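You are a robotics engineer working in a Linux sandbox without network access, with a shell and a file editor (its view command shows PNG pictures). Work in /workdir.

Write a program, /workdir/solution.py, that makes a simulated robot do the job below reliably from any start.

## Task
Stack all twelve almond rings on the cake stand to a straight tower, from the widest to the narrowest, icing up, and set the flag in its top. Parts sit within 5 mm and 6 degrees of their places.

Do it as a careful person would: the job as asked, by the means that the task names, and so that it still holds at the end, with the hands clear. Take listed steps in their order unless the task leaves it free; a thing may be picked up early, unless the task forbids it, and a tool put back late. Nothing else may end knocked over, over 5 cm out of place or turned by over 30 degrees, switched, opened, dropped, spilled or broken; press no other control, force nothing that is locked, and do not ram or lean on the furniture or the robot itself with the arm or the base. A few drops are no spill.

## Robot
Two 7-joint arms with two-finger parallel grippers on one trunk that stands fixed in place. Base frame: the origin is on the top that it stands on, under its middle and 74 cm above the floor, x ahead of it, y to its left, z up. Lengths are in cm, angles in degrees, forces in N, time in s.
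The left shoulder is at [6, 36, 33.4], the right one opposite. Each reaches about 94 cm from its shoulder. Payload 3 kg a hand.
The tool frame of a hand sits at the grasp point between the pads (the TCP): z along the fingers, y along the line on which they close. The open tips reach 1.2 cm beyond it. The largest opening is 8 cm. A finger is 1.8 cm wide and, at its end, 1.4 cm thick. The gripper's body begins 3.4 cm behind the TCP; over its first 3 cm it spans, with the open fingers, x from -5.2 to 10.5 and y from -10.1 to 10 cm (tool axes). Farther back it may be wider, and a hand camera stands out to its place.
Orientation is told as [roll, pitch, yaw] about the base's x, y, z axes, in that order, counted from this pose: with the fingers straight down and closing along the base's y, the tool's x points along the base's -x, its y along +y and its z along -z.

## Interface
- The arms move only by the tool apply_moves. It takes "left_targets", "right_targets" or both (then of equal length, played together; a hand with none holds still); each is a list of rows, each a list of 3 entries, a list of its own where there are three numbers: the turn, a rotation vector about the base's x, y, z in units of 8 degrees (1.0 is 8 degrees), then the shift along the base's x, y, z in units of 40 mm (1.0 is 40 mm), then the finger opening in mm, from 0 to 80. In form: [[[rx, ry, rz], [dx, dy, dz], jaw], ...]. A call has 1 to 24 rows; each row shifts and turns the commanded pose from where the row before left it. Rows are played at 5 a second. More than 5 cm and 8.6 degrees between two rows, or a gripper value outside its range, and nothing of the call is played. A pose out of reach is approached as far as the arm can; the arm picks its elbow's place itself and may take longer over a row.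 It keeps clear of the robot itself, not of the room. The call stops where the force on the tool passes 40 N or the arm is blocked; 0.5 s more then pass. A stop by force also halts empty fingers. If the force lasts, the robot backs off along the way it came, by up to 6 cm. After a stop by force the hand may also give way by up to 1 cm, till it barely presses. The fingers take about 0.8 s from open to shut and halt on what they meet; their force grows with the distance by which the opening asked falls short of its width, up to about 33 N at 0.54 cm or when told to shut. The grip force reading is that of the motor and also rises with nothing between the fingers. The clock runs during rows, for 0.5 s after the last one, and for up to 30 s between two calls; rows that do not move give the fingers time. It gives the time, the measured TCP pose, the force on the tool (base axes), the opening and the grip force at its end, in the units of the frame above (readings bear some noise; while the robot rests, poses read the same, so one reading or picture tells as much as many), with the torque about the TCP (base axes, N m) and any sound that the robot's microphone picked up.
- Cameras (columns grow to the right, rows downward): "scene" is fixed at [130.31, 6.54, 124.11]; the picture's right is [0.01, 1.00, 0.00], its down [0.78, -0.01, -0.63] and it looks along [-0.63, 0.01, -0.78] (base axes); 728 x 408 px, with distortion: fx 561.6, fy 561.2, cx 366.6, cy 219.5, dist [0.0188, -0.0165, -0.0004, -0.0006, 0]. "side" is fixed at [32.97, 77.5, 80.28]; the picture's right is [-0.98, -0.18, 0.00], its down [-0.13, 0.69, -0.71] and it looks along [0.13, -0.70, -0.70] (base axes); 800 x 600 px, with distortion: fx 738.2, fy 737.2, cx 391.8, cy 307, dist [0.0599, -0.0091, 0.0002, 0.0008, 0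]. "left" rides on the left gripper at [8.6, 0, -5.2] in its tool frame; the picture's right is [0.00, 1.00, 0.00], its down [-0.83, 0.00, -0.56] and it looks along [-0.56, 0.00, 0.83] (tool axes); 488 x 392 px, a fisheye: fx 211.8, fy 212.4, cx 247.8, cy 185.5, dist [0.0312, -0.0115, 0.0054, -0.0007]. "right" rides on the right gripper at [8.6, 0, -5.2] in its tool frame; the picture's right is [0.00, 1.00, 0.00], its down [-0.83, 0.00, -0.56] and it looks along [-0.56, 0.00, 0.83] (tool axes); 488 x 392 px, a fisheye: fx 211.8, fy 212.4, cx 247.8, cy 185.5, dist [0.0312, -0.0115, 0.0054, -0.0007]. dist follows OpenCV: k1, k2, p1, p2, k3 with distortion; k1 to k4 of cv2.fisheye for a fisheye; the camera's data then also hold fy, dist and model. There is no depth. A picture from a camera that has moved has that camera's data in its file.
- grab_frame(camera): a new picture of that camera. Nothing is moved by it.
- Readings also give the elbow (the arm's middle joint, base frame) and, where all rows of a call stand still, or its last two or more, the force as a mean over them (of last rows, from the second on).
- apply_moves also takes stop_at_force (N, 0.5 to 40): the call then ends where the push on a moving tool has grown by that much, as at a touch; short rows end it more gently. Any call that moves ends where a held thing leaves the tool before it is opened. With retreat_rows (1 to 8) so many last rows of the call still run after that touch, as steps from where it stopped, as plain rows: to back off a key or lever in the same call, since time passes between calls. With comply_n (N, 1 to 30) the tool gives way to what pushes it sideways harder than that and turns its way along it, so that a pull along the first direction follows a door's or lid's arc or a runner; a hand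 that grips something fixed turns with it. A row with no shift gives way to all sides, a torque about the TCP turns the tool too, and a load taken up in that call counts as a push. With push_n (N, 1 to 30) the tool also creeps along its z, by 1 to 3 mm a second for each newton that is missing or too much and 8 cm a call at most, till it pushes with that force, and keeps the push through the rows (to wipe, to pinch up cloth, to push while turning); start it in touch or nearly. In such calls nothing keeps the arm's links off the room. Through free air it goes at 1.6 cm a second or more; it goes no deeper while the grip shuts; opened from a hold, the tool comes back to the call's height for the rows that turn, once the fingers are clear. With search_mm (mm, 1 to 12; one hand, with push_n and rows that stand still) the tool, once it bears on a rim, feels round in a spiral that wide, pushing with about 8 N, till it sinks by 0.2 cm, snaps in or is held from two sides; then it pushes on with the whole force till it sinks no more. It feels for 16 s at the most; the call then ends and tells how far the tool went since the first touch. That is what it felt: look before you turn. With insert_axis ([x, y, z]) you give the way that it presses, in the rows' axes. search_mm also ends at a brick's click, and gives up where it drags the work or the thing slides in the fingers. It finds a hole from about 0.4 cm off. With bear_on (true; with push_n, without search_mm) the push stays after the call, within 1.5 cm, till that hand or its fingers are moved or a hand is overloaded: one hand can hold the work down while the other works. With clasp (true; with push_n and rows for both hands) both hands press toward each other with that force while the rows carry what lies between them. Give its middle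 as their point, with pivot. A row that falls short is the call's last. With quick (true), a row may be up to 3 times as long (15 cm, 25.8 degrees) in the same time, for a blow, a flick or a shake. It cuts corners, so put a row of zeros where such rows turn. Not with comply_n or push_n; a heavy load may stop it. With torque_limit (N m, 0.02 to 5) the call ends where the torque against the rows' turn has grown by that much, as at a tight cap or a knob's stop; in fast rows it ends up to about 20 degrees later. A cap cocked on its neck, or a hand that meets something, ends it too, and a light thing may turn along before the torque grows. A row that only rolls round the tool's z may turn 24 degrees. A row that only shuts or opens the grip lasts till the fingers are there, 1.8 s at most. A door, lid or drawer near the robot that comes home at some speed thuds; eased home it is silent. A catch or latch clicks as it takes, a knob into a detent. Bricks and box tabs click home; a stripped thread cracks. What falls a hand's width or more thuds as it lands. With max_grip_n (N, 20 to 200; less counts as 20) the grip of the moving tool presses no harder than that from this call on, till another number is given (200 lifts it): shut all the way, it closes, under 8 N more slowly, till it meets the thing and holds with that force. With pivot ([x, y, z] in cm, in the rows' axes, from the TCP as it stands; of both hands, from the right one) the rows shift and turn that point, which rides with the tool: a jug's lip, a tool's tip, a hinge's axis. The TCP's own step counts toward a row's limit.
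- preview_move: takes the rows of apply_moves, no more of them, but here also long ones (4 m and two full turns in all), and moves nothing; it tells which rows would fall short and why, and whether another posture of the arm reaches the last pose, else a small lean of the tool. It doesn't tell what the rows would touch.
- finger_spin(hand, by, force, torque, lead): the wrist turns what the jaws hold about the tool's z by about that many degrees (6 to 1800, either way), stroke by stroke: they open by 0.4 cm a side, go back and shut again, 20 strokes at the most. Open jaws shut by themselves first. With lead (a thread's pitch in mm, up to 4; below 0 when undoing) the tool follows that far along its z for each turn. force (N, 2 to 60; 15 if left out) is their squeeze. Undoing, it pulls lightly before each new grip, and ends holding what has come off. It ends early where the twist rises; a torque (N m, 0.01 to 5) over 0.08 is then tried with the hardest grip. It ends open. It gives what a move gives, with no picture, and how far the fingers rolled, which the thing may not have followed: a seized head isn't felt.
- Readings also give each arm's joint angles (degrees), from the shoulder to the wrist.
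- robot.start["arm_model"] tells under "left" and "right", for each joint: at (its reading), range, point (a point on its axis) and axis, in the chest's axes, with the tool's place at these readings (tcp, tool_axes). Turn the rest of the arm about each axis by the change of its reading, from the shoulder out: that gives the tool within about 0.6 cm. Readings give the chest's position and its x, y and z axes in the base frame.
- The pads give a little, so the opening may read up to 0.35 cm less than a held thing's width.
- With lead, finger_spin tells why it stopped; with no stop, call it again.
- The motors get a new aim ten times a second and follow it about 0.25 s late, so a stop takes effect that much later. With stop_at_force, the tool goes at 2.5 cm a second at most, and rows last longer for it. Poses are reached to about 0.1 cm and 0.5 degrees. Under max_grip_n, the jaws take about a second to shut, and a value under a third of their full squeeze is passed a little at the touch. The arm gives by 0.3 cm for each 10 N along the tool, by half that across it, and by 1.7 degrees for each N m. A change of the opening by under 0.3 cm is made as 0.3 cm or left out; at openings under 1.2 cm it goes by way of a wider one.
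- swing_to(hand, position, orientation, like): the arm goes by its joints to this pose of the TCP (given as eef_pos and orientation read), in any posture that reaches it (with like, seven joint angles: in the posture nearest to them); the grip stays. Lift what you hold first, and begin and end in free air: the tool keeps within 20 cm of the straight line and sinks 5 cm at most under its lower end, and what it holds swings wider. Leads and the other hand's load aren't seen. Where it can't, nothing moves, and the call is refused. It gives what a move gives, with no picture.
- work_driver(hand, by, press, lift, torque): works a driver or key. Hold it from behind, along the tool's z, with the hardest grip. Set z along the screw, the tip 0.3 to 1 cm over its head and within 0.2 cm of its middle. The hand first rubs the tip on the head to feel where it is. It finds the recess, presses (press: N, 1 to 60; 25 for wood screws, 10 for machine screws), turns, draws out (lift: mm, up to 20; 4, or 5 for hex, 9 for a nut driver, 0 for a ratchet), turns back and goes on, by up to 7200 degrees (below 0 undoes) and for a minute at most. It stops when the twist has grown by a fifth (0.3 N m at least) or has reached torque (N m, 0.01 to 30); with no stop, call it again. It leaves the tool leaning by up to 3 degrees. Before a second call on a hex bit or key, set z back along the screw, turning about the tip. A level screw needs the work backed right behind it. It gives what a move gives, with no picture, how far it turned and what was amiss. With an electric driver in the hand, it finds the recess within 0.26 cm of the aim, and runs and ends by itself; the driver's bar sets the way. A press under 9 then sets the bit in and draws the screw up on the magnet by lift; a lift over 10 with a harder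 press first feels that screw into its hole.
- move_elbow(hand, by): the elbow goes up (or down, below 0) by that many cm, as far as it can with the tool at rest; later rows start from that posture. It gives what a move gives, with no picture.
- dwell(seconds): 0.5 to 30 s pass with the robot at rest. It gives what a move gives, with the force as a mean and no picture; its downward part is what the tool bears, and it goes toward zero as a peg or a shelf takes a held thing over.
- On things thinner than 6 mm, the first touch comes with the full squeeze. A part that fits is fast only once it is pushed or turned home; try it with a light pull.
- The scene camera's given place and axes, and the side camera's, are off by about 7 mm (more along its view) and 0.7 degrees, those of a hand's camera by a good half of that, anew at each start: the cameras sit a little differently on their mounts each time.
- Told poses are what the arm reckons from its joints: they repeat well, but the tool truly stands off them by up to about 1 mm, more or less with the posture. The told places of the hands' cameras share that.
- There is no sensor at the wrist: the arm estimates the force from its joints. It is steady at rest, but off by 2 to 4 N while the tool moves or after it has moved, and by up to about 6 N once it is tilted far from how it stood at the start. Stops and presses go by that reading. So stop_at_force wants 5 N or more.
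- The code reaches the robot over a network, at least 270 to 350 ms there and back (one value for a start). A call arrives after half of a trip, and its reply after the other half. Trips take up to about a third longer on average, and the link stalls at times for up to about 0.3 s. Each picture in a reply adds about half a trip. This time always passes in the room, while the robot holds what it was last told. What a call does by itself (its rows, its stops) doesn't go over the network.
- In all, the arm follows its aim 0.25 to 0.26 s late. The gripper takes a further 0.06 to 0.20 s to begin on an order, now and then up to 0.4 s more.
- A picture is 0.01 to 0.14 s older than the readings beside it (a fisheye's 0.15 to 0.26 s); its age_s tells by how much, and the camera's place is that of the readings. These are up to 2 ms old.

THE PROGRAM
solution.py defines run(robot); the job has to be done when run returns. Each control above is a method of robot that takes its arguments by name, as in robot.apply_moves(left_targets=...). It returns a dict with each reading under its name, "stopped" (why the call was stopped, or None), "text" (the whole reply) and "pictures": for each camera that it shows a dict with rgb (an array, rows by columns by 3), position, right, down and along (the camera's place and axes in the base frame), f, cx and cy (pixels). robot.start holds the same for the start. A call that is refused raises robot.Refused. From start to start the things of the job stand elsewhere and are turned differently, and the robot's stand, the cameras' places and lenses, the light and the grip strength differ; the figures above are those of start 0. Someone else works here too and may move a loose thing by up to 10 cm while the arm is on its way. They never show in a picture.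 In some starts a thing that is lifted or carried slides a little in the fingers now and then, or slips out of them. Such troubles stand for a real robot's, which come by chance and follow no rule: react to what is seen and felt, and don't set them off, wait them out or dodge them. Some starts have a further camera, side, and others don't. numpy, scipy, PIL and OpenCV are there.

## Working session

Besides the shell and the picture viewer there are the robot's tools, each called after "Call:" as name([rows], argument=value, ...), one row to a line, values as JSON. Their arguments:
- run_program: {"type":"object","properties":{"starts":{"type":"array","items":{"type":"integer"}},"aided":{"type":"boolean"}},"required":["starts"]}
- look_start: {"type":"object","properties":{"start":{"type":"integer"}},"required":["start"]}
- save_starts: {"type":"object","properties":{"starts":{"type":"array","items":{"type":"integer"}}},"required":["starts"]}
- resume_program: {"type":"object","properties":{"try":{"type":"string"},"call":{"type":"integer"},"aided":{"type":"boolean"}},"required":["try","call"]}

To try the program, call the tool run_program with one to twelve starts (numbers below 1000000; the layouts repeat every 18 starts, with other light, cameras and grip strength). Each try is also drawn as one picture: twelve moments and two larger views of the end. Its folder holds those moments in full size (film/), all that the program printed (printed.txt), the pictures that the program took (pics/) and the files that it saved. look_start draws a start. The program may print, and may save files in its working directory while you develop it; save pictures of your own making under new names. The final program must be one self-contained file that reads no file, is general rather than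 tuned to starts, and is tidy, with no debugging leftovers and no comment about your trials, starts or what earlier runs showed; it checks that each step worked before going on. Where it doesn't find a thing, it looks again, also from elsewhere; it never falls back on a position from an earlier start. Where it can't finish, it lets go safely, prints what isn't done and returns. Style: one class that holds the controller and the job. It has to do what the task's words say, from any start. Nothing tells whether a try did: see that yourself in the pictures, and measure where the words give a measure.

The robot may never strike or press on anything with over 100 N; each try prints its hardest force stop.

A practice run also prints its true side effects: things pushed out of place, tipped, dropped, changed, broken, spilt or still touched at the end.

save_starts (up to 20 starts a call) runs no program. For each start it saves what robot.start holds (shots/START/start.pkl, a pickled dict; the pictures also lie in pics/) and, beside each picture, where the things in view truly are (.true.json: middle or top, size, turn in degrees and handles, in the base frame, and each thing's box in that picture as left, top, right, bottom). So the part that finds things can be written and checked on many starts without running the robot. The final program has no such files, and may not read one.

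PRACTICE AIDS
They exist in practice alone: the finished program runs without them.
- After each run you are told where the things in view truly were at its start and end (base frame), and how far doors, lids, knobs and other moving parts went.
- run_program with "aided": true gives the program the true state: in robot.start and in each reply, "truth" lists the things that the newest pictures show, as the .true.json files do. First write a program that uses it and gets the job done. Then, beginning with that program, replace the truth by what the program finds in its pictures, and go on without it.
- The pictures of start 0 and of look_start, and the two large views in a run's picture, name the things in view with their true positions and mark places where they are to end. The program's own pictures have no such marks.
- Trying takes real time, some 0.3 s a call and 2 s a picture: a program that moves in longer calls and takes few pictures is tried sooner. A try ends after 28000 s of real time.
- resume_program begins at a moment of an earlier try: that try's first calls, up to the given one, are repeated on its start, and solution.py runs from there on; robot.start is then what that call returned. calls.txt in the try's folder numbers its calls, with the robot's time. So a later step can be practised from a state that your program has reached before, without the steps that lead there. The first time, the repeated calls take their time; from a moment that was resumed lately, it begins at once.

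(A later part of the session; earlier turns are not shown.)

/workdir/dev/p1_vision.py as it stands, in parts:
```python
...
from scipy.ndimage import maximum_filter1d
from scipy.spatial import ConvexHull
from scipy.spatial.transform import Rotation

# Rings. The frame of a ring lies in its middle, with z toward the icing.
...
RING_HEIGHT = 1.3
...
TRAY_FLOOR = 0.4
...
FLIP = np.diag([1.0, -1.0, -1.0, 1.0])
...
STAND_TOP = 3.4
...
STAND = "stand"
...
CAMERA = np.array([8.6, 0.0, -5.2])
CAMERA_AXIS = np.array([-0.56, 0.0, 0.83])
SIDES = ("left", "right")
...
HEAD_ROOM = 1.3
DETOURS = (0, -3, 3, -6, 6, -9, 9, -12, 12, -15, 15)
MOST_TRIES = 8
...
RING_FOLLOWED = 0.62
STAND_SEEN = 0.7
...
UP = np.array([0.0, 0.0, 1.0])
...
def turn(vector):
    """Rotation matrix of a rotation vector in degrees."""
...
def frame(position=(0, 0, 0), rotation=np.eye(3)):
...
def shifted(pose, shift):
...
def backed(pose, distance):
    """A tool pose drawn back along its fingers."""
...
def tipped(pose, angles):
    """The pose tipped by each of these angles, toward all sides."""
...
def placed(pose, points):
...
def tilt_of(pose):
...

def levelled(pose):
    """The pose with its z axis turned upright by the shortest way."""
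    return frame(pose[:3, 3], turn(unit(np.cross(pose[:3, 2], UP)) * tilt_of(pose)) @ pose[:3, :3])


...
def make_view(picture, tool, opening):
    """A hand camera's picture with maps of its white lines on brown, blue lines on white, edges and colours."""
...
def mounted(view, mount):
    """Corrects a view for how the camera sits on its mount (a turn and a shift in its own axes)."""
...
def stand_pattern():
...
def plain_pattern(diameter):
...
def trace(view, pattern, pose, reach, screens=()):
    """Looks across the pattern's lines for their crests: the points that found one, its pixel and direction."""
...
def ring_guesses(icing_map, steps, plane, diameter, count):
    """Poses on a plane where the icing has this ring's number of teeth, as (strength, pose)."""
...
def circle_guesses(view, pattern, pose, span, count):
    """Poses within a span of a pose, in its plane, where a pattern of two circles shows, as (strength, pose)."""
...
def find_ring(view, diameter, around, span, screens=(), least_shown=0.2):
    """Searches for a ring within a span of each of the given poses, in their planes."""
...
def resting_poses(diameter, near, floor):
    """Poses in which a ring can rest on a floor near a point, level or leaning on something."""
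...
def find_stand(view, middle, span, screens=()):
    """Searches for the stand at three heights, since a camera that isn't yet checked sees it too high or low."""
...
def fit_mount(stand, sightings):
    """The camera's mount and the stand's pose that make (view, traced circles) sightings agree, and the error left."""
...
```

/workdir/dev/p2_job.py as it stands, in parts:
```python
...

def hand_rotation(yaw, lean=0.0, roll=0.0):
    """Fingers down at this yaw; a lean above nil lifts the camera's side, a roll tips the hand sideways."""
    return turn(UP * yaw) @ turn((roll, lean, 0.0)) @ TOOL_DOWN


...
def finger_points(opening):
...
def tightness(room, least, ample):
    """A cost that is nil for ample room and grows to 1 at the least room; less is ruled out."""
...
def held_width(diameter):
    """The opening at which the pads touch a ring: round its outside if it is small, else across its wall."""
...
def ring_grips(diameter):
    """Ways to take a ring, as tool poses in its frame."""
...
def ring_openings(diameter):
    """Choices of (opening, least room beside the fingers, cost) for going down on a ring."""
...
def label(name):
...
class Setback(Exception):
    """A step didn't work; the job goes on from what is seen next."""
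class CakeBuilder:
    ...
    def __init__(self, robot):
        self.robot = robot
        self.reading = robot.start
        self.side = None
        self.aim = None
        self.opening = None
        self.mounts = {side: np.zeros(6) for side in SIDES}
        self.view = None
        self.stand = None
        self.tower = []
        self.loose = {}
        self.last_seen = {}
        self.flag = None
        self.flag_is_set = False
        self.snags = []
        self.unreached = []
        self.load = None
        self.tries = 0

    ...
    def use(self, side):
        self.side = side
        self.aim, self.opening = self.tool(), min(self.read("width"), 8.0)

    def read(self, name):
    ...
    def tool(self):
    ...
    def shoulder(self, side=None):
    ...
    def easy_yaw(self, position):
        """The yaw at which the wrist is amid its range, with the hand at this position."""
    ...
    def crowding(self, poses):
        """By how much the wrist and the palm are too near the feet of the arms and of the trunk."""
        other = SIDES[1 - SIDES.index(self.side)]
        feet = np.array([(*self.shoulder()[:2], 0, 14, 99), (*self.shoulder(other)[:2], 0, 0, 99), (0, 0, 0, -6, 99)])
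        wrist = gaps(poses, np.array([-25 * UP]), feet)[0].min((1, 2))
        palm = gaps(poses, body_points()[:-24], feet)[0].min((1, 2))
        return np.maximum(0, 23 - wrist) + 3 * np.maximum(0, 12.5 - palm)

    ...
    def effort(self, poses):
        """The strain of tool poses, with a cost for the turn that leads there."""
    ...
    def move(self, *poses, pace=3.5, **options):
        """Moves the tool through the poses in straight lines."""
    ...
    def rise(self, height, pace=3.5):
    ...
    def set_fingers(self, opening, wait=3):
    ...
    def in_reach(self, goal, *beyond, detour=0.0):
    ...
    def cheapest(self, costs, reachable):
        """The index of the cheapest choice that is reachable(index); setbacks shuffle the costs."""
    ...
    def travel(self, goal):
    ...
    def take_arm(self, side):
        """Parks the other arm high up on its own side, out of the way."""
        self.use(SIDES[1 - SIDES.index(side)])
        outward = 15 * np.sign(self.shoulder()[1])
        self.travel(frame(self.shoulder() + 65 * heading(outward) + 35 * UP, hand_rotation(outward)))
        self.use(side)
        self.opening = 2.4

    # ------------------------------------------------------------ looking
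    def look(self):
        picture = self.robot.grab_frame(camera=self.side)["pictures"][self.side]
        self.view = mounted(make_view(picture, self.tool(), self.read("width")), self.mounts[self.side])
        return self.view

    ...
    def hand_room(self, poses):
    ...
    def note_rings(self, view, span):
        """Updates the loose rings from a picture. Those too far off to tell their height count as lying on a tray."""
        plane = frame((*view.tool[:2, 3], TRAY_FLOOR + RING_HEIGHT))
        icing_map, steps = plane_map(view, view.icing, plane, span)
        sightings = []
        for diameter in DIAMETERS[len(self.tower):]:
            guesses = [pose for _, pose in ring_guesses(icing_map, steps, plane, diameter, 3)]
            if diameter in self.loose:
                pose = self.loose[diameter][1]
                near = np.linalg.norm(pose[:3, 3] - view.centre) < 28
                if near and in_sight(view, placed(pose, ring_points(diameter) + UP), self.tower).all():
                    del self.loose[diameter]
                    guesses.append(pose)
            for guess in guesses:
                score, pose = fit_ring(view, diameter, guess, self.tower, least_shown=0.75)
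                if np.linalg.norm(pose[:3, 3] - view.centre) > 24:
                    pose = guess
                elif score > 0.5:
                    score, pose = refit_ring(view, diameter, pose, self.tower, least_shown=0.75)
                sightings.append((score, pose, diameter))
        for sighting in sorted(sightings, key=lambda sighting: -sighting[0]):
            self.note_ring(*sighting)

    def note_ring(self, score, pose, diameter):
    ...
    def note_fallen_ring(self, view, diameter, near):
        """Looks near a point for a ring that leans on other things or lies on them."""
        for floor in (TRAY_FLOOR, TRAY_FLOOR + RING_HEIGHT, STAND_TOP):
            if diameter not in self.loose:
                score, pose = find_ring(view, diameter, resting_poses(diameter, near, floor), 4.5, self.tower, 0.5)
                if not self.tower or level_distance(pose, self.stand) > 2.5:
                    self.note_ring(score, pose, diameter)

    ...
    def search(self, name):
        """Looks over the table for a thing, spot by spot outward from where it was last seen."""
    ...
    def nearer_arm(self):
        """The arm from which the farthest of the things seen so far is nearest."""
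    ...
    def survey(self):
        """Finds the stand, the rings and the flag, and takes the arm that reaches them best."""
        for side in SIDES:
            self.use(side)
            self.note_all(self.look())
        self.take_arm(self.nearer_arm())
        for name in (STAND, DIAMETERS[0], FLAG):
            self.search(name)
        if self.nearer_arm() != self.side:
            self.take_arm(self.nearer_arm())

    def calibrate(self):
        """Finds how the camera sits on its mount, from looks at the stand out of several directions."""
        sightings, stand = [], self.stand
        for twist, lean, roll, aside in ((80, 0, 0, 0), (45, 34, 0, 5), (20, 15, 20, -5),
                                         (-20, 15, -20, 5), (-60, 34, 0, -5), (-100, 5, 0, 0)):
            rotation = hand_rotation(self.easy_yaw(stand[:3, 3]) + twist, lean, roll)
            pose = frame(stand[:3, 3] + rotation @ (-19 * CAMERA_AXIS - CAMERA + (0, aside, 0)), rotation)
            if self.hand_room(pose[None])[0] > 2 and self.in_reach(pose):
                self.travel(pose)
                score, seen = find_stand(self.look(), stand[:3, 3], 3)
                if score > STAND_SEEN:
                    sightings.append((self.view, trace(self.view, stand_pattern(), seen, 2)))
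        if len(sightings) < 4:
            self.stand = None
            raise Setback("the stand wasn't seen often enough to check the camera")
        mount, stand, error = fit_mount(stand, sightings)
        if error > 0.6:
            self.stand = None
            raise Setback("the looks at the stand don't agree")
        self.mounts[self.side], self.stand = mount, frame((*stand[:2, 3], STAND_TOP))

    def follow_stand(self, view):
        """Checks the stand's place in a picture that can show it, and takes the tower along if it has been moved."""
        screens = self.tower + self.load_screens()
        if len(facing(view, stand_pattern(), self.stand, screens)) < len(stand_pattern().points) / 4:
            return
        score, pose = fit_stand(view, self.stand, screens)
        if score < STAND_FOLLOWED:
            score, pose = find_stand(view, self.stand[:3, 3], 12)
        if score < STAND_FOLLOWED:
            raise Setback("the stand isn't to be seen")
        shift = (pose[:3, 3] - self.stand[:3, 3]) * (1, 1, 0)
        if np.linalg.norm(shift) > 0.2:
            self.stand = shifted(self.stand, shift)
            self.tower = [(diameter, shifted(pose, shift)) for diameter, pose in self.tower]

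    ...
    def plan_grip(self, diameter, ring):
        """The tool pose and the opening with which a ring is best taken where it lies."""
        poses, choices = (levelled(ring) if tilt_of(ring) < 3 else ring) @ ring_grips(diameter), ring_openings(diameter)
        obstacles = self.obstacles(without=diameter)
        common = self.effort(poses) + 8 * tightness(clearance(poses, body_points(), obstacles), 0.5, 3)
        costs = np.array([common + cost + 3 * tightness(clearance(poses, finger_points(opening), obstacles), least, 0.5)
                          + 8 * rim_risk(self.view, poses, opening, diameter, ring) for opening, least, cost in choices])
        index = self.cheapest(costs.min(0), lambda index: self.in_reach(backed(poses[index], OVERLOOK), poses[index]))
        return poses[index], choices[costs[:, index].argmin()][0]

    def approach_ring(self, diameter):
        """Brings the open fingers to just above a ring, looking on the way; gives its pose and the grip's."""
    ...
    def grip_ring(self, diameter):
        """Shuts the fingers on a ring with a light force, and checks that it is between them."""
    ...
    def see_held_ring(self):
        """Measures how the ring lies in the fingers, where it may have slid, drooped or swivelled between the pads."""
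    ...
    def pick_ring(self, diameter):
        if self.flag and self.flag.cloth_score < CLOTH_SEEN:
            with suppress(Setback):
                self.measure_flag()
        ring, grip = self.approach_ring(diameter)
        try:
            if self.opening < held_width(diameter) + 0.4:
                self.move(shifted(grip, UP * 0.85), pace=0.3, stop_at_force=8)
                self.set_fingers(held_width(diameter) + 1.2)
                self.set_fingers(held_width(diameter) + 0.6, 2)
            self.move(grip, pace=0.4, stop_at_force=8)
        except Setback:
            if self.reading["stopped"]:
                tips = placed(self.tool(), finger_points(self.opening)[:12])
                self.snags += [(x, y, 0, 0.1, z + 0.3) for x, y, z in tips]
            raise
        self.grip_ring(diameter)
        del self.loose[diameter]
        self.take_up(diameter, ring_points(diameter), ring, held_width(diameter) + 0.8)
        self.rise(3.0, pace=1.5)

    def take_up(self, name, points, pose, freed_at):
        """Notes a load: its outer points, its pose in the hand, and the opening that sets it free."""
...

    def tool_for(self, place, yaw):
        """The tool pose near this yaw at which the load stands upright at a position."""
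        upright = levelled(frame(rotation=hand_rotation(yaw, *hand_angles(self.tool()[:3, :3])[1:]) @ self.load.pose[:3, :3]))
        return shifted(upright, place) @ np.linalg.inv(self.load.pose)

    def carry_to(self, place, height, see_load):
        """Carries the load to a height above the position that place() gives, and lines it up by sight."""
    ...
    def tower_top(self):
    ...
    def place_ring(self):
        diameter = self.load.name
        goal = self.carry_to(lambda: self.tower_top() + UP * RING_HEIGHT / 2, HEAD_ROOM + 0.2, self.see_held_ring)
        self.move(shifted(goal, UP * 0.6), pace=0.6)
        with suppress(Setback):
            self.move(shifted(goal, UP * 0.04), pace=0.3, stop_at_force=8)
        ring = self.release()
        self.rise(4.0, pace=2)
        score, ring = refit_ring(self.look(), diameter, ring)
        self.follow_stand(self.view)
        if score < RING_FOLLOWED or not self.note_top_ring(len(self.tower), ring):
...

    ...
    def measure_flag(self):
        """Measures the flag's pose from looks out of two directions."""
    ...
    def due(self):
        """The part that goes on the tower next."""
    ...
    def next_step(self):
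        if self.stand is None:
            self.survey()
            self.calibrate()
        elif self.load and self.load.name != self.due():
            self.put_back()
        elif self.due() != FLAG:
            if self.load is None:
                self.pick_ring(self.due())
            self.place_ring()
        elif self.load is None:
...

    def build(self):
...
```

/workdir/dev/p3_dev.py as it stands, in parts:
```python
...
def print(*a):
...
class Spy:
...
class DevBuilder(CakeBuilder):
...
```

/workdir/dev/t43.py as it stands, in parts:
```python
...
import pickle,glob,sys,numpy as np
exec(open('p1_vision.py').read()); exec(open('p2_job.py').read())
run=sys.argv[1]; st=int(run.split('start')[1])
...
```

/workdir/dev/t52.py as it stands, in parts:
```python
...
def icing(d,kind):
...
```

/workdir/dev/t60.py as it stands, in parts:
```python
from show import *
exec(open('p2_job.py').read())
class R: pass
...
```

```bash
cd /workdir/dev; python3 - <<'E'
s=open('p1_vision.py').read()
def rep(old,new,cnt=1):
    global s
    assert s.count(old)==cnt,(old,s.count(old))
    s=s.replace(old,new)
rep('''DETOURS = (''','''MEETING_POINT = (55.0, 0.0, 36.0)
DETOURS = (''')
rep('''def levelled(pose):''','''def upside_down(pose):
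    return pose[2, 2] < 0


def levelled(pose):''')
open('p1_vision.py','w').write(s)

s=open('p2_job.py').read()
rep('''        self.side = None
        self.aim = None
        self.opening = None
        self.mounts = {side: np.zeros(6) for side in SIDES}
''','''        self.side = self.main_side = None
        self.aim = None
        self.opening = None
        self.openings = dict.fromkeys(SIDES, 2.4)
        self.mounts = {}
''')
rep('''        self.side = side
        self.aim, self.opening = self.tool(), min(self.read("width"), 8.0)
''','''        """Makes this the arm that moves and readings refer to; the other one keeps its pose and its grip."""
        if self.side:
            self.openings[self.side] = self.opening
        self.side = side
        self.aim, self.opening = self.tool(), self.openings[side]
''')
rep('''        other = SIDES[1 - SIDES.index(self.side)]
        feet = np.array([(*self.shoulder()[:2], 0, 14, 99), (*self.shoulder(other)[:2], 0, 0, 99), (0, 0, 0, -6, 99)])
''','''        feet = np.array([(*self.shoulder()[:2], 0, 14, 99), (*self.shoulder(opposite(self.side))[:2], 0, 0, 99),
                         (0, 0, 0, -6, 99)])
''')
rep('''        self.use(SIDES[1 - SIDES.index(side)])
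''','''        self.use(opposite(side))
''')
rep('''        self.use(side)
        self.opening = 2.4
''','''        self.use(side)
''')
rep('''def hand_rotation(''','''def opposite(side):
    return SIDES[1 - SIDES.index(side)]


def hand_rotation(''')
rep('''        self.view = mounted(make_view(picture, self.tool(), self.read("width")), self.mounts[self.side])
''','''        mount = self.mounts.get(self.side, np.zeros(6))
        self.view = mounted(make_view(picture, self.tool(), self.read("width")), mount)
''')
rep('''            guesses = [pose for _, pose in ring_guesses(icing_map, steps, plane, diameter, 3)]
''','''            guesses = ring_guesses(icing_map, steps, plane, diameter, 3)
            if diameter == self.due() and diameter in self.last_seen:
                fallen = shifted(plane, -UP * RING_HEIGHT / 2) @ FLIP
                guesses += circle_guesses(view, plain_pattern(diameter), fallen, span, 3)
            guesses = [pose for _, pose in guesses]
''')
rep('''        """Looks near a point for a ring that leans on other things or lies on them."""
        for floor in (TRAY_FLOOR, TRAY_FLOOR + RING_HEIGHT, STAND_TOP):
            if diameter not in self.loose:
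                score, pose = find_ring(view, diameter, resting_poses(diameter, near, floor), 4.5, self.tower, 0.5)
''','''        """Looks near a point for a ring that leans on other things or lies on them, with either side up."""
        for floor, flip in product((TRAY_FLOOR, TRAY_FLOOR + RING_HEIGHT, STAND_TOP), (np.eye(4), FLIP)):
            if diameter not in self.loose:
                score, pose = find_ring(view, diameter, resting_poses(diameter, near, floor) @ flip, 4.5, self.tower, 0.5)
''')
rep('''        if self.nearer_arm() != self.side:
            self.take_arm(self.nearer_arm())
''','''        self.main_side = self.nearer_arm()
''')
old=s[s.index('        sightings, stand = [], self.stand\n'):s.index('    def follow_stand')]
rep(old,'''        sightings = []
        for twist, lean, roll, aside in ((80, 0, 0, 0), (45, 34, 0, 5), (20, 15, 20, -5),
                                         (-20, 15, -20, 5), (-60, 34, 0, -5), (-100, 5, 0, 0)):
            rotation = hand_rotation(self.easy_yaw(self.tower_top()) + twist, lean, roll)
            pose = frame(self.tower_top() + rotation @ (-19 * CAMERA_AXIS - CAMERA + (0, aside, 0)), rotation)
            if self.hand_room(pose[None])[0] > 2 and self.in_reach(pose):
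                self.travel(pose)
                score, seen = find_stand(self.look(), self.stand[:3, 3], 3, self.tower)
                if score > STAND_SEEN:
                    sightings.append((self.view, trace(self.view, stand_pattern(), seen, 2, self.tower)))
        mount, stand, error = fit_mount(self.stand, sightings) if len(sightings) >= 4 else (None, None, np.inf)
        if error > 0.6:
            self.stand = self.stand if self.tower else None
            raise Setback("too few looks at the stand agree to check the camera")
        self.mounts[self.side] = mount
        if not self.tower:
            self.stand = frame((*stand[:2, 3], STAND_TOP))

''')
rep('''        poses, choices = (levelled(ring) if tilt_of(ring) < 3 else ring) @ ring_grips(diameter), ring_openings(diameter)
''','''        ring = ring @ FLIP if upside_down(ring) else ring
        poses, choices = (levelled(ring) if tilt_of(ring) < 3 else ring) @ ring_grips(diameter), ring_openings(diameter)
''')
rep('''                self.measure_flag()
        ring, grip = self.approach_ring(diameter)
''','''                self.measure_flag()
        self.search(diameter)
        if upside_down(self.loose[diameter][1]) and opposite(self.side) not in self.mounts:
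            self.take_arm(opposite(self.side))
            self.calibrate()
            self.take_arm(self.main_side)
        ring, grip = self.approach_ring(diameter)
''')
rep('''    def tool_for(self, place, yaw):''','''    def turn_over(self):
        """Passes a ring that is held upside down to the other hand, which takes it from the side of its icing."""
        self.see_held_ring()
        giver, load = self.side, self.load
        diameter, origin = load.name, (load.taken_at @ load.pose)[:3, 3]
        on_edge = frame(MEETING_POINT, turn((90 * np.sign(self.shoulder()[1]), 0, 0)))
        poses = on_edge @ [frame(rotation=turn(UP * yaw)) for yaw in range(0, 360, 15)] @ np.linalg.inv(load.pose)
        self.rise(max(0, MEETING_POINT[2] - 10 - self.aim[2, 3]))
        self.travel(poses[self.cheapest(self.effort(poses), lambda index: self.in_reach(poses[index]))])
        ring, fingers = self.tool() @ load.pose, placed(self.tool(), finger_points(self.opening))
        self.use(opposite(giver))
        self.load = None
        try:
            ring = self.take_held_ring(diameter, ring, fingers)
        except (Setback, self.robot.Refused):
            self.back_off(load.freed_at)
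            self.take_arm(giver)
            self.load = load
            raise
        self.use(giver)
        self.back_off(load.freed_at)
        self.take_arm(opposite(giver))
        self.take_up(diameter, load.points, ring, load.freed_at)
        self.load.taken_at = self.tool_for(origin, self.easy_yaw(origin))

    def take_held_ring(self, diameter, ring, fingers):
        """Grips a ring that the other hand holds out, clear of the fingers at these points; gives the ring's pose."""
        self.opening = min(8.0, held_width(diameter) + 1.5)
        grips = ring @ [grip for grip in ring_grips(diameter) if tilt_of(grip) > 179]
        room = np.array([cdist(placed(grip, finger_points(self.opening)), fingers).min() for grip in grips])
        costs = self.effort(grips) + 8 * tightness(room, 1.0, 3.0)
        grip = grips[self.cheapest(costs, lambda index: self.in_reach(backed(grips[index], 12), grips[index]))]
        self.travel(backed(grip, 12))
        self.move(backed(grip, 5))
        score, seen = find_ring(self.look(), diameter, tipped(ring, (0, 10)), 2)
        if score < RING_FOLLOWED:
            raise Setback(f"the {label(diameter)} isn't to be seen in the other hand")
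        grip = shifted(grip, seen[:3, 3] - ring[:3, 3])
        self.move(backed(grip, 2), grip, pace=0.4, stop_at_force=8)
        self.grip_ring(diameter)
        return seen

    def back_off(self, opening):
        """Opens the fingers and draws them back; the hand that holds on is not to be kept waiting by a setback."""
        with suppress(Setback):
            self.set_fingers(max(opening, self.opening), 4)
        with suppress(Setback):
            self.move(backed(self.aim, 12), pace=1.5)

    def tool_for(self, place, yaw):''')
rep('''        diameter = self.load.name
        goal = self.carry_to(lambda''','''        if upside_down(self.tool() @ self.load.pose):
            self.turn_over()
        diameter = self.load.name
        goal = self.carry_to(lambda''')
rep('''            self.survey()
            self.calibrate()
''','''            self.survey()
        elif self.load is None and self.side != self.main_side:
            self.take_arm(self.main_side)
        elif self.side not in self.mounts and self.load is None:
            self.calibrate()
''')
open('p2_job.py','w').write(s)
s=open('p1_vision.py').read()
rep("from scipy.spatial import ConvexHull\n","from scipy.spatial import ConvexHull\nfrom scipy.spatial.distance import cdist\n")
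open('p1_vision.py','w').write(s)
E
cat > restore.py <<'E'
def restore(robot, run, n):
    import pickle
    d = pickle.load(open(f'/workdir/runs/{run}/snap{n:03d}.pkl', 'rb'))
    if 'arm_model' not in robot.start: robot.start['arm_model'] = pickle.load(open('/workdir/shots/17/start.pkl', 'rb'))['arm_model']
    spy = Spy(robot); s = spy.job = DevBuilder(spy); s.use(d['cam']); s.main_side = d['cam']; s.mounts[d['cam']] = d['mount']; s.stand, s.tower = d['stand'], d['tower']
    s.opening = s.read('width')
    if d['load']: s.load = SimpleNamespace(**{'freed_at': 2.6, **d['load']}); s.opening = 0.25
    return s
E
cat > e30.py <<'E'
def run(robot):
    s = restore(robot, '072_start68', 78)
    s.last_seen = {5.2: np.array([37.8, 7.1, 20]), STAND: s.stand[:3, 3], 14.0: np.array([10, -17, 1.]), 10.8: np.array([70, 28, 1.])}
    try: s.build()
    except SystemError: builtins.print('HARNESS LIMIT')
CALL_LIMIT, TIME_LIMIT = 300, 700
E
cat p1_vision.py p2_job.py p3_dev.py restore.py e30.py > ../solution.py; sed -n 303,308p ../runs/072_start68/calls.txt | cut -c1-100
```

```text
303 468.8 s apply_moves
304 470.7 s apply_moves
305 471.1 s preview_move
306 474.9 s apply_moves
307 475.4 s grab_frame
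308 477.5 s preview_move
```

Call:
resume_program(try="072_start68", call=306, aided=true)

```text
start 68: the program ran to its end; ended at 810 s after 171 calls; force stops 0; side effects: ringcake flag is still touched; picture: runs/073_start68/film.png
truly, at the start (base frame, cm): china cake stand middle [37.1, 6.7, 1.7], turned 45.0 degrees; almond ring middle [8.7, -14.2, 1.1], turned 39.0 degrees; almond ring middle [58.8, 34.2, 1.1], turned 92.0 degrees; almond ring middle [28.6, -15.8, 1.1], turned 113.0 degrees; almond ring middle [63.0, 15.0, 1.1], turned 166.0 degrees; almond ring middle [72.0, 26.8, 1.1], turned -157.0 degrees; almond ring middle [19.8, -3.1, 1.1], turned -136.0 degrees; almond ring middle [49.1, 23.7, 1.1], turned -83.0 degrees; almond ring middle [16.9, -27.4, 1.1], turned -62.0 degrees; almond ring middle [8.8, -14.2, 1.1], turned -25.0 degrees; almond ring middle [58.8, 34.2, 1.1], turned 28.0 degrees; almond ring middle [28.6, -15.8, 1.1], turned 49.0 degrees; almond ring middle [63.0, 15.0, 1.1], turned 102.0 degrees; marzipan top with flag middle [53.9, 15.7, 4.2], turned 65.0 degrees; almond ring tray middle [60.3, 24.4, 0.7], turned 55.0 degrees; almond ring sheet middle [18.2, -15.0, 0.4], turned 39.0 degrees
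truly, at the end (base frame, cm): china cake stand middle [37.1, 6.7, 1.7], turned 45.0 degrees; almond ring middle [37.2, 6.7, 4.1], turned 86.0 degrees; almond ring middle [37.2, 6.7, 5.4], turned 51.0 degrees; almond ring middle [37.2, 6.7, 6.7], turned 131.0 degrees; almond ring middle [37.1, 6.7, 8.0], turned 141.0 degrees; almond ring middle [37.2, 6.7, 9.3], turned 165.0 degrees; almond ring middle [37.2, 6.7, 10.5], turned -97.0 degrees; almond ring middle [37.2, 6.7, 11.8], turned -117.0 degrees; almond ring middle [37.1, 6.6, 13.1], turned -46.0 degrees; almond ring middle [37.2, 6.6, 14.4], turned 18.0 degrees; almond ring middle [37.1, 6.7, 15.7], turned -20.0 degrees; almond ring middle [37.2, 6.8, 17.0], turned 96.0 degrees; almond ring middle [37.1, 6.9, 18.3], turned -123.0 degrees; marzipan top with flag middle [53.9, 15.7, 4.2], turned 64.0 degrees; almond ring tray middle [60.3, 24.4, 0.7], turned 55.0 degrees; pink cake box right front ear middle [42.6, 8.9, -35.9], turned to -0.0 degrees (shut 90.0, open 0.0)
truly, parts that move: pink cake box right front ear turns from 90 (shut) to 0 (open) degrees: -0 at the start, -0 to -0 on the way, -0 at the end
Setback: no clear pose is in reach.
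Setback: no clear pose is in reach.
Setback: no clear pose is in reach.
Setback: no clear pose is in reach.
Setback: no clear pose is in reach.
Setback: no clear pose is in reach.
Setback: no clear pose is in reach.
The flag is 25.15 cm and 0.6 degrees off its place.
HARNESS LIMIT
```

```bash
cd /workdir; cut -c1-210 runs/073_start68/log.txt | head -150
```

```text
== ring 5.2
      mv#2 t477 4 [38.09, 0.78, 26.04] [0.2, 19.6, -87.5] w 6.45 0.0 F [0.2, -0.2, 0.8] q [-11, 4, 63, 125, -15, 70, -27] pv 1
      snap 0 ['search', 'look_down_at']
      seen 5.2(50.7,10.0) | stand [37.   6.8] | flag (array([53.1, 14.4,  2. ]), 65, 0.59)
      mv#4 t484 24 [68.78, 49.86, 34.92] [-0.2, 0.9, 10.7] w 6.45 0.2 F [-1.2, -0.6, 1.3] q [-39, 19, 30, 94, -10, 71, 4] pv 0
      mv#5 t485 3 [68.81, 52.8, 34.89] [0.0, 0.4, 14.8] w 6.45 0.1 F [-1.5, -0.2, 0.9] q [-39, 20, 29, 92, -10, 71, 6] pv 0
      mv#7 t492 24 [45.45, 2.81, 29.22] [0.3, 0.2, 156.7] w 2.44 0.0 F [2.2, -1.6, 0.4] q [16, 4, 29, 120, -3, 56, -110] pv 1
      mv#8 t494 5 [39.04, 6.83, 28.21] [0.2, 0.2, 179.0] w 2.44 0.0 F [1.2, 0.3, -0.7] q [19, 2, 33, 124, -2, 54, -125] pv 0
      snap 1 ['calibrate', 'calibrate']
    calibrate find_stand 0.98 (array([37.39,  6.44,  2.57]), np.float64(0.0))
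      mv#11 t498 12 [30.67, 5.27, 27.58] [0.2, 33.9, 144.1] w 2.44 0.1 F [0.2, 2.0, 2.0] q [24, -3, 46, 131, -34, 66, -56] pv 1
      snap 2 ['calibrate', 'calibrate']
    calibrate find_stand 0.8 (array([37.47,  6.01,  2.73]), np.float64(0.0))
      mv#14 t502 9 [44.13, 11.34, 26.03] [20.5, 14.8, 121.9] w 2.44 0.0 F [-2.5, 0.1, -0.6] q [25, 35, 38, 84, -23, 94, -54] pv 1
      snap 3 ['calibrate', 'calibrate']
    calibrate find_stand 0.63 (array([36.86,  6.08,  2.81]), np.float64(0.0))
      mv#17 t506 14 [28.96, 8.9, 26.07] [-20.3, 14.5, 76.3] w 2.44 0.2 F [1.2, 3.3, 2.0] q [30, 5, 41, 124, -27, 68, 6] pv 1
      snap 4 ['calibrate', 'calibrate']
    calibrate find_stand 0.95 (array([37.04,  6.31,  2.54]), np.float64(0.0))
      mv#20 t510 10 [43.44, 5.62, 27.47] [-0.1, 34.0, 39.0] w 2.44 0.0 F [-1.8, 0.9, -1.0] q [23, 30, 30, 87, -7, 100, 15] pv 1
      snap 5 ['calibrate', 'calibrate']
    calibrate find_stand 0.96 (array([36.31,  6.6 ,  2.89]), np.float64(0.0))
      mv#23 t514 13 [35.86, 6.92, 28.39] [0.2, 4.8, -0.8] w 2.44 0.0 F [1.3, 2.2, -0.7] q [22, 0, 32, 125, 5, 57, 52] pv 1
      snap 6 ['calibrate', 'calibrate']
    calibrate find_stand 1.0 (array([36.85,  7.08,  2.53]), np.float64(0.0))
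mount [-0.41 -0.58  0.51 -0.07  0.46 -0.66]
      mv#25 t521 24 [68.93, -41.07, 34.22] [0.1, 1.2, -13.1] w 2.44 0.0 F [0.3, 0.1, -0.3] q [-8, 15, 4, 97, -1, 69, 9] pv 0
      mv#26 t523 6 [68.84, -52.87, 34.92] [-0.2, 0.3, -15.2] w 2.44 0.0 F [-0.2, 1.4, 1.4] q [-18, 18, 3, 92, -1, 70, 1] pv 0
      mv#28 t529 24 [62.32, 25.04, 22.29] [0.1, 0.2, -79.6] w 6.45 0.2 F [0.4, -0.1, -0.1] q [-37, 18, 50, 120, -18, 50, -56] pv 1
      mv#29 t534 19 [50.62, 9.98, 10.87] [-0.3, -0.5, -149.6] w 6.45 0.1 F [0.3, 0.2, 1.0] q [-26, 30, 54, 131, -40, 38, -92] pv 0
      snap 7 ['pick_ring', 'approach_ring']
      seen 5.2(50.3,9.9) | stand [37.   6.8] | flag (array([53.2, 14.3,  2. ]), 63, 0.82)
Setback: no clear pose is in reach.
      mv#31 t537 3 [50.62, 9.99, 10.87] [-0.4, -0.5, -149.6] w 6.94 0.0 F [-0.1, 0.2, 0.8] q [-26, 30, 54, 131, -40, 38, -92] pv 0
      mv#32 t539 5 [50.68, 9.97, 16.95] [-0.2, -0.3, -149.6] w 6.94 0.1 F [-0.2, -0.1, 0.3] q [-36, 23, 66, 132, -31, 43, -98] pv 0
      mv#34 t543 17 [37.23, 0.55, 26.88] [0.3, 19.9, -88.2] w 6.94 0.0 F [-1.0, 0.9, 0.6] q [-26, 3, 79, 125, -15, 71, -27] pv 1
      snap 8 ['check_tower', 'look_down_at']
    check_tower find_ring 0.48 (array([37.44,  7.46, 17.26]), np.float64(19.4))
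    check_tower find_ring 0.99 (array([37.13,  6.94, 16.85]), np.float64(1.5))
    check_tower find_ring 0.6 (array([37.04,  7.04, 19.37]), np.float64(21.6))
The 6.0 cm ring is 0.24 cm and 1.5 degrees off its place.
== ring 5.2
      mv#37 t549 9 [51.91, 3.74, 26.11] [0.1, 20.0, -75.6] w 6.94 0.0 F [0.4, 0.1, 0.3] q [-12, 27, 58, 105, -32, 81, -18] pv 1
      snap 9 ['search', 'look_down_at']
      seen 5.2(50.7,10.1) | stand [37.   6.8] | flag (array([53.2, 14.3,  2. ]), 63, 0.82)
Setback: no clear pose is in reach.
      mv#39 t552 3 [51.9, 3.74, 26.11] [0.1, 20.0, -75.6] w 7.45 0.1 F [0.3, 0.1, 0.1] q [-12, 27, 58, 105, -32, 81, -18] pv 0
      mv#40 t553 4 [51.9, 3.72, 32.12] [0.1, 20.0, -75.6] w 7.45 0.1 F [1.1, 0.7, 0.5] q [-14, 23, 62, 101, -29, 88, -20] pv 0
      mv#42 t556 9 [37.22, 0.48, 26.86] [0.1, 19.8, -87.9] w 7.45 0.0 F [-0.6, 0.5, 0.6] q [-23, 3, 77, 125, -15, 71, -27] pv 1
      snap 10 ['check_tower', 'look_down_at']
    check_tower find_ring 0.45 (array([37.32,  7.08, 16.67]), np.float64(19.8))
    check_tower find_ring 0.99 (array([37.12,  6.93, 16.94]), np.float64(0.6))
    check_tower find_ring 0.57 (array([36.92,  6.47, 18.3 ]), np.float64(21.9))
The 6.0 cm ring is 0.17 cm and 0.6 degrees off its place.
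== ring 5.2
      mv#45 t562 9 [52.32, 4.04, 26.11] [0.0, 20.2, -75.3] w 7.45 0.1 F [-1.3, 0.3, 0.5] q [-12, 27, 58, 105, -33, 82, -18] pv 1
      snap 11 ['search', 'look_down_at']
      seen 5.2(50.7,10.0) | stand [37.   6.8] | flag (array([53.2, 14.3,  2. ]), 63, 0.82)
      mv#48 t568 19 [50.69, 10.0, 10.86] [0.0, 0.1, -160.0] w 6.36 0.1 F [-0.2, 0.6, 0.7] q [-36, 41, 65, 130, -56, 46, -93] pv 1
      snap 12 ['pick_ring', 'approach_ring']
      seen 5.2(50.3,9.9) | stand [37.   6.8] | flag (array([53.2, 14.3,  2. ]), 63, 0.84)
Setback: no clear pose is in reach.
      mv#50 t570 3 [50.69, 10.0, 10.86] [0.0, 0.1, -160.0] w 6.85 0.1 F [-0.4, 0.9, 0.4] q [-36, 41, 65, 130, -56, 46, -92] pv 0
      mv#51 t572 5 [50.67, 10.05, 16.85] [0.0, 0.2, -159.9] w 6.85 0.1 F [-0.7, -0.3, 0.2] q [-45, 37, 76, 130, -49, 51, -96] pv 0
      mv#53 t577 19 [37.25, 0.51, 27.02] [0.2, 20.0, -88.1] w 6.85 0.0 F [0.6, 0.1, 0.0] q [-31, 8, 86, 125, -19, 73, -24] pv 1
      snap 13 ['check_tower', 'look_down_at']
    check_tower find_ring 0.46 (array([37.44,  7.45, 17.08]), np.float64(18.3))
    check_tower find_ring 0.98 (array([37.12,  6.92, 16.88]), np.float64(1.1))
    check_tower find_ring 0.57 (array([36.89,  7.46, 18.36]), np.float64(21.5))
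The 6.0 cm ring is 0.20 cm and 1.1 degrees off its place.
== ring 5.2
      mv#56 t583 9 [51.85, 3.82, 26.07] [0.2, 20.0, -75.3] w 6.85 0.0 F [-0.9, -0.2, 0.2] q [-13, 27, 60, 106, -33, 82, -17] pv 1
      snap 14 ['search', 'look_down_at']
      seen 5.2(50.7,10.1) | stand [37.   6.8] | flag (array([53.2, 14.3,  2. ]), 63, 0.84)
Setback: no clear pose is in reach.
      mv#58 t586 3 [51.84, 3.82, 26.07] [0.2, 20.0, -75.3] w 7.35 0.1 F [-0.8, -0.5, 0.3] q [-13, 27, 60, 106, -33, 82, -17] pv 0
      mv#59 t588 4 [51.82, 3.75, 32.06] [0.2, 20.0, -75.3] w 7.35 0.1 F [-0.9, 0.3, -0.1] q [-15, 24, 63, 101, -30, 88, -20] pv 0
      mv#61 t591 11 [32.36, 2.63, 26.87] [0.3, 20.1, -137.9] w 7.35 0.0 F [-0.1, 0.6, 0.0] q [0, -27, 58, 145, 3, 52, -86] pv 1
      snap 15 ['check_tower', 'look_down_at']
    check_tower find_ring 0.51 (array([37.24,  6.74, 16.81]), np.float64(19.6))
    check_tower find_ring 0.98 (array([37.15,  6.96, 16.94]), np.float64(1.0))
    check_tower find_ring 0.53 (array([37.17,  7.55, 19.03]), np.float64(26.5))
The 6.0 cm ring is 0.20 cm and 1.0 degrees off its place.
== ring 5.2
      mv#64 t596 9 [47.18, 4.87, 26.1] [0.1, 20.3, -124.9] w 7.35 0.0 F [-1.2, 0.1, -0.1] q [-31, 5, 74, 128, -30, 58, -64] pv 1
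      snap 16 ['search', 'look_down_at']
      seen 5.2(50.7,10.1) | stand [37.   6.8] | flag (array([53.2, 14.3,  2. ]), 63, 0.84)
Setback: no clear pose is in reach.
      mv#66 t599 3 [47.16, 4.87, 26.09] [0.1, 20.3, -124.9] w 7.85 0.0 F [-1.3, 0.4, 0.0] q [-31, 5, 74, 128, -30, 58, -64] pv 0
      mv#67 t601 4 [47.09, 4.86, 32.15] [0.1, 20.3, -124.9] w 7.85 0.0 F [0.0, -0.2, -0.8] q [-31, -11, 72, 125, -11, 61, -79] pv 0
      mv#69 t604 12 [37.2, 0.53, 26.84] [0.3, 20.2, -88.0] w 7.85 0.1 F [-0.1, 0.5, 1.3] q [-41, -13, 92, 126, 0, 70, -39] pv 1
      snap 17 ['check_tower', 'look_down_at']
    check_tower find_ring 0.51 (array([37.2 ,  6.77, 16.65]), np.float64(18.9))
    check_tower find_ring 0.99 (array([37.13,  6.95, 16.89]), np.float64(0.4))
    check_tower find_ring 0.58 (array([37.07,  7.02, 19.49]), np.float64(22.6))
The 6.0 cm ring is 0.21 cm and 0.4 degrees off its place.
== ring 5.2
      mv#72 t610 9 [52.28, 3.98, 26.08] [0.1, 20.1, -75.2] w 7.85 0.1 F [-0.1, 0.2, 0.0] q [-84, -33, 114, 106, 16, 75, -52] pv 1
      snap 18 ['search', 'look_down_at']
      seen 5.2(50.7,10.1) | stand [37.   6.8] | flag (array([53.2, 14.3,  2. ]), 63, 0.84)
      mv#75 t617 19 [50.65, 10.07, 10.85] [-0.1, 0.0, -159.9] w 6.45 0.1 F [-0.3, 0.1, 0.0] q [-110, -22, 142, 133, 26, 32, -148] pv 1
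      snap 19 ['pick_ring', 'approach_ring']
      seen 5.2(50.4,10.1) | stand [37.   6.8] | flag (array([53.2, 14.4,  2. ]), 64, 0.83)
Setback: no clear pose is in reach.
      mv#77 t619 3 [50.65, 10.08, 10.86] [-0.1, 0.0, -159.9] w 6.94 0.1 F [-0.2, 0.1, 0.1] q [-110, -22, 142, 133, 26, 32, -148] pv 0
      mv#78 t621 5 [50.66, 10.15, 16.88] [-0.1, 0.0, -159.9] w 6.94 0.2 F [0.3, -0.2, 0.3] q [-103, -13, 134, 134, 16, 38, -141] pv 0
      mv#80 t626 19 [37.26, 0.49, 26.97] [0.2, 20.1, -88.0] w 6.94 0.0 F [-0.2, 0.8, -0.5] q [-74, -1, 127, 125, -11, 71, -30] pv 1
      snap 20 ['check_tower', 'look_down_at']
    check_tower find_ring 0.48 (array([37.4 ,  7.43, 17.18]), np.float64(18.0))
    check_tower find_ring 0.98 (array([37.13,  6.92, 16.89]), np.float64(1.6))
    check_tower find_ring 0.55 (array([36.87,  7.46, 18.14]), np.float64(22.5))
The 6.0 cm ring is 0.21 cm and 1.6 degrees off its place.
== ring 5.2
      mv#83 t632 9 [52.05, 4.01, 26.14] [-0.1, 20.2, -75.2] w 6.94 0.1 F [0.2, -1.5, 1.0] q [-93, -25, 125, 107, 7, 74, -45] pv 1
      snap 21 ['search', 'look_down_at']
      seen 5.2(50.7,10.1) | stand [37.   6.8] | flag (array([53.2, 14.4,  2. ]), 64, 0.83)
      mv#86 t639 19 [50.68, 10.13, 10.81] [0.0, -0.1, -160.1] w 6.45 0.1 F [-0.3, 0.2, -0.2] q [-111, -22, 143, 133, 25, 32, -148] pv 1
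      snap 22 ['pick_ring', 'approach_ring']
      seen 5.2(50.5,10.1) | stand [37.   6.8] | flag (array([53.2, 14.3,  2. ]), 63, 0.83)
Setback: no clear pose is in reach.
      mv#88 t641 3 [50.69, 10.13, 10.82] [0.0, -0.1, -160.0] w 6.94 0.1 F [-0.2, 0.2, -0.2] q [-111, -22, 143, 133, 25, 32, -148] pv 0
      mv#89 t643 5 [50.69, 10.13, 16.79] [0.0, -0.1, -160.1] w 6.94 0.3 F [-0.5, 0.2, 0.5] q [-105, -13, 135, 134, 15, 38, -141] pv 0
      mv#91 t648 19 [37.22, 0.54, 26.9] [0.3, 20.1, -88.2] w 6.94 0.1 F [-1.0, 0.4, 0.7] q [-76, -1, 129, 126, -12, 71, -30] pv 1
      snap 23 ['check_tower', 'look_down_at']
    check_tower find_ring 0.46 (array([37.4 ,  7.44, 17.16]), np.float64(18.0))
    check_tower find_ring 0.98 (array([37.11,  6.93, 16.83]), np.float64(1.0))
    check_tower find_ring 0.6 (array([37.06,  7.06, 19.34]), np.float64(19.4))
The 6.0 cm ring is 0.25 cm and 1.0 degrees off its place.
== ring 5.2
      mv#94 t654 9 [52.1, 3.96, 26.1] [0.0, 20.0, -75.3] w 6.94 0.0 F [-0.1, -0.9, -1.0] q [-93, -24, 126, 107, 6, 74, -45] pv 1
      snap 24 ['search', 'look_down_at']
      seen 5.2(50.6,10.1) | stand [37.   6.8] | flag (array([53.2, 14.3,  2. ]), 63, 0.83)
      mv#97 t660 19 [50.59, 10.07, 10.93] [0.1, 0.2, -160.0] w 6.45 0.0 F [0.1, 0.0, 1.5] q [-111, -21, 144, 134, 24, 31, -147] pv 1
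      snap 25 ['pick_ring', 'approach_ring']
      seen 5.2(50.5,10.1) | stand [37.   6.8] | flag (array([53.2, 14.3,  2. ]), 63, 0.83)
      mv#100 t664 7 [50.37, 9.92, 3.16] [-3.8, -3.0, -149.2] w 5.66 0.1 F [0.3, 0.4, -0.2] q [-112, -36, 146, 127, 39, 34, -146] pv 1
      snap 26 ['pick_ring', 'approach_ring']
    approach_ring refit_ring 0.91 (array([50.46, 10.03,  0.83]), np.float64(168.1))
      mv#102 t667 5 [50.39, 9.92, 1.81] [-3.8, -3.0, -149.2] w 5.66 0.0 F [0.7, 1.1, -1.0] q [-112, -38, 146, 126, 42, 33, -148] pv 0
      mv#103 t669 4 [50.38, 9.91, 1.81] [-3.8, -3.0, -149.2] w 5.15 5.5 F [0.5, 1.1, -0.7] q [-112, -38, 146, 126, 42, 33, -148] pv 0
      TRUE 5.2 [50.8, 10.0, 1.1] -> [50.8, 10.0, 4.0] tilt 168 yaw 153.0
      mv#104 t670 4 [50.34, 9.85, 4.73] [-3.8, -3.0, -149.2] w 5.15 5.0 F [-0.4, 0.2, -0.1] q [-109, -34, 143, 128, 39, 36, -146] pv 0
      snap 27 ['turn_over', 'see_held_ring']
    see_held_ring follow_ring 0.9 (array([50.2 ,  9.97,  3.73]), np.float64(168.2))
      TRUE 5.2 [50.8, 10.0, 4.0] -> [50.8, 10.1, 25.4] tilt 168 yaw 153.0
      mv#106 t674 8 [50.31, 9.88, 26.06] [-3.8, -3.0, -149.3] w 5.15 4.9 F [-0.1, -0.1, -0.1] q [-89, -4, 119, 127, 4, 57, -122] pv 0
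      TRUE 5.2 [50.8, 10.1, 25.4] -> [55.5, 0.0, 35.9] tilt 90 yaw -180.0
      mv#108 t679 22 [55.26, 0.97, 35.99] [104.9, -43.8, 160.9] w 5.15 5.5 F [-0.5, 1.8, 0.5] q [-120, -23, 132, 123, 113, 107, -180] pv 1
      mv#110 t685 20 [54.99, -12.83, 36.13] [90.3, -44.7, -0.5] w 6.66 0.1 F [0.4, 1.0, 5.4] q [-13, 4, 16, 132, 92, 87, -91] pv 1
      mv#111 t686 4 [54.98, -5.74, 36.09] [90.3, -44.8, -0.4] w 6.66 0.2 F [-2.9, -1.8, 2.5] q [-8, 6, 21, 130, 98, 80, -91] pv 0
```

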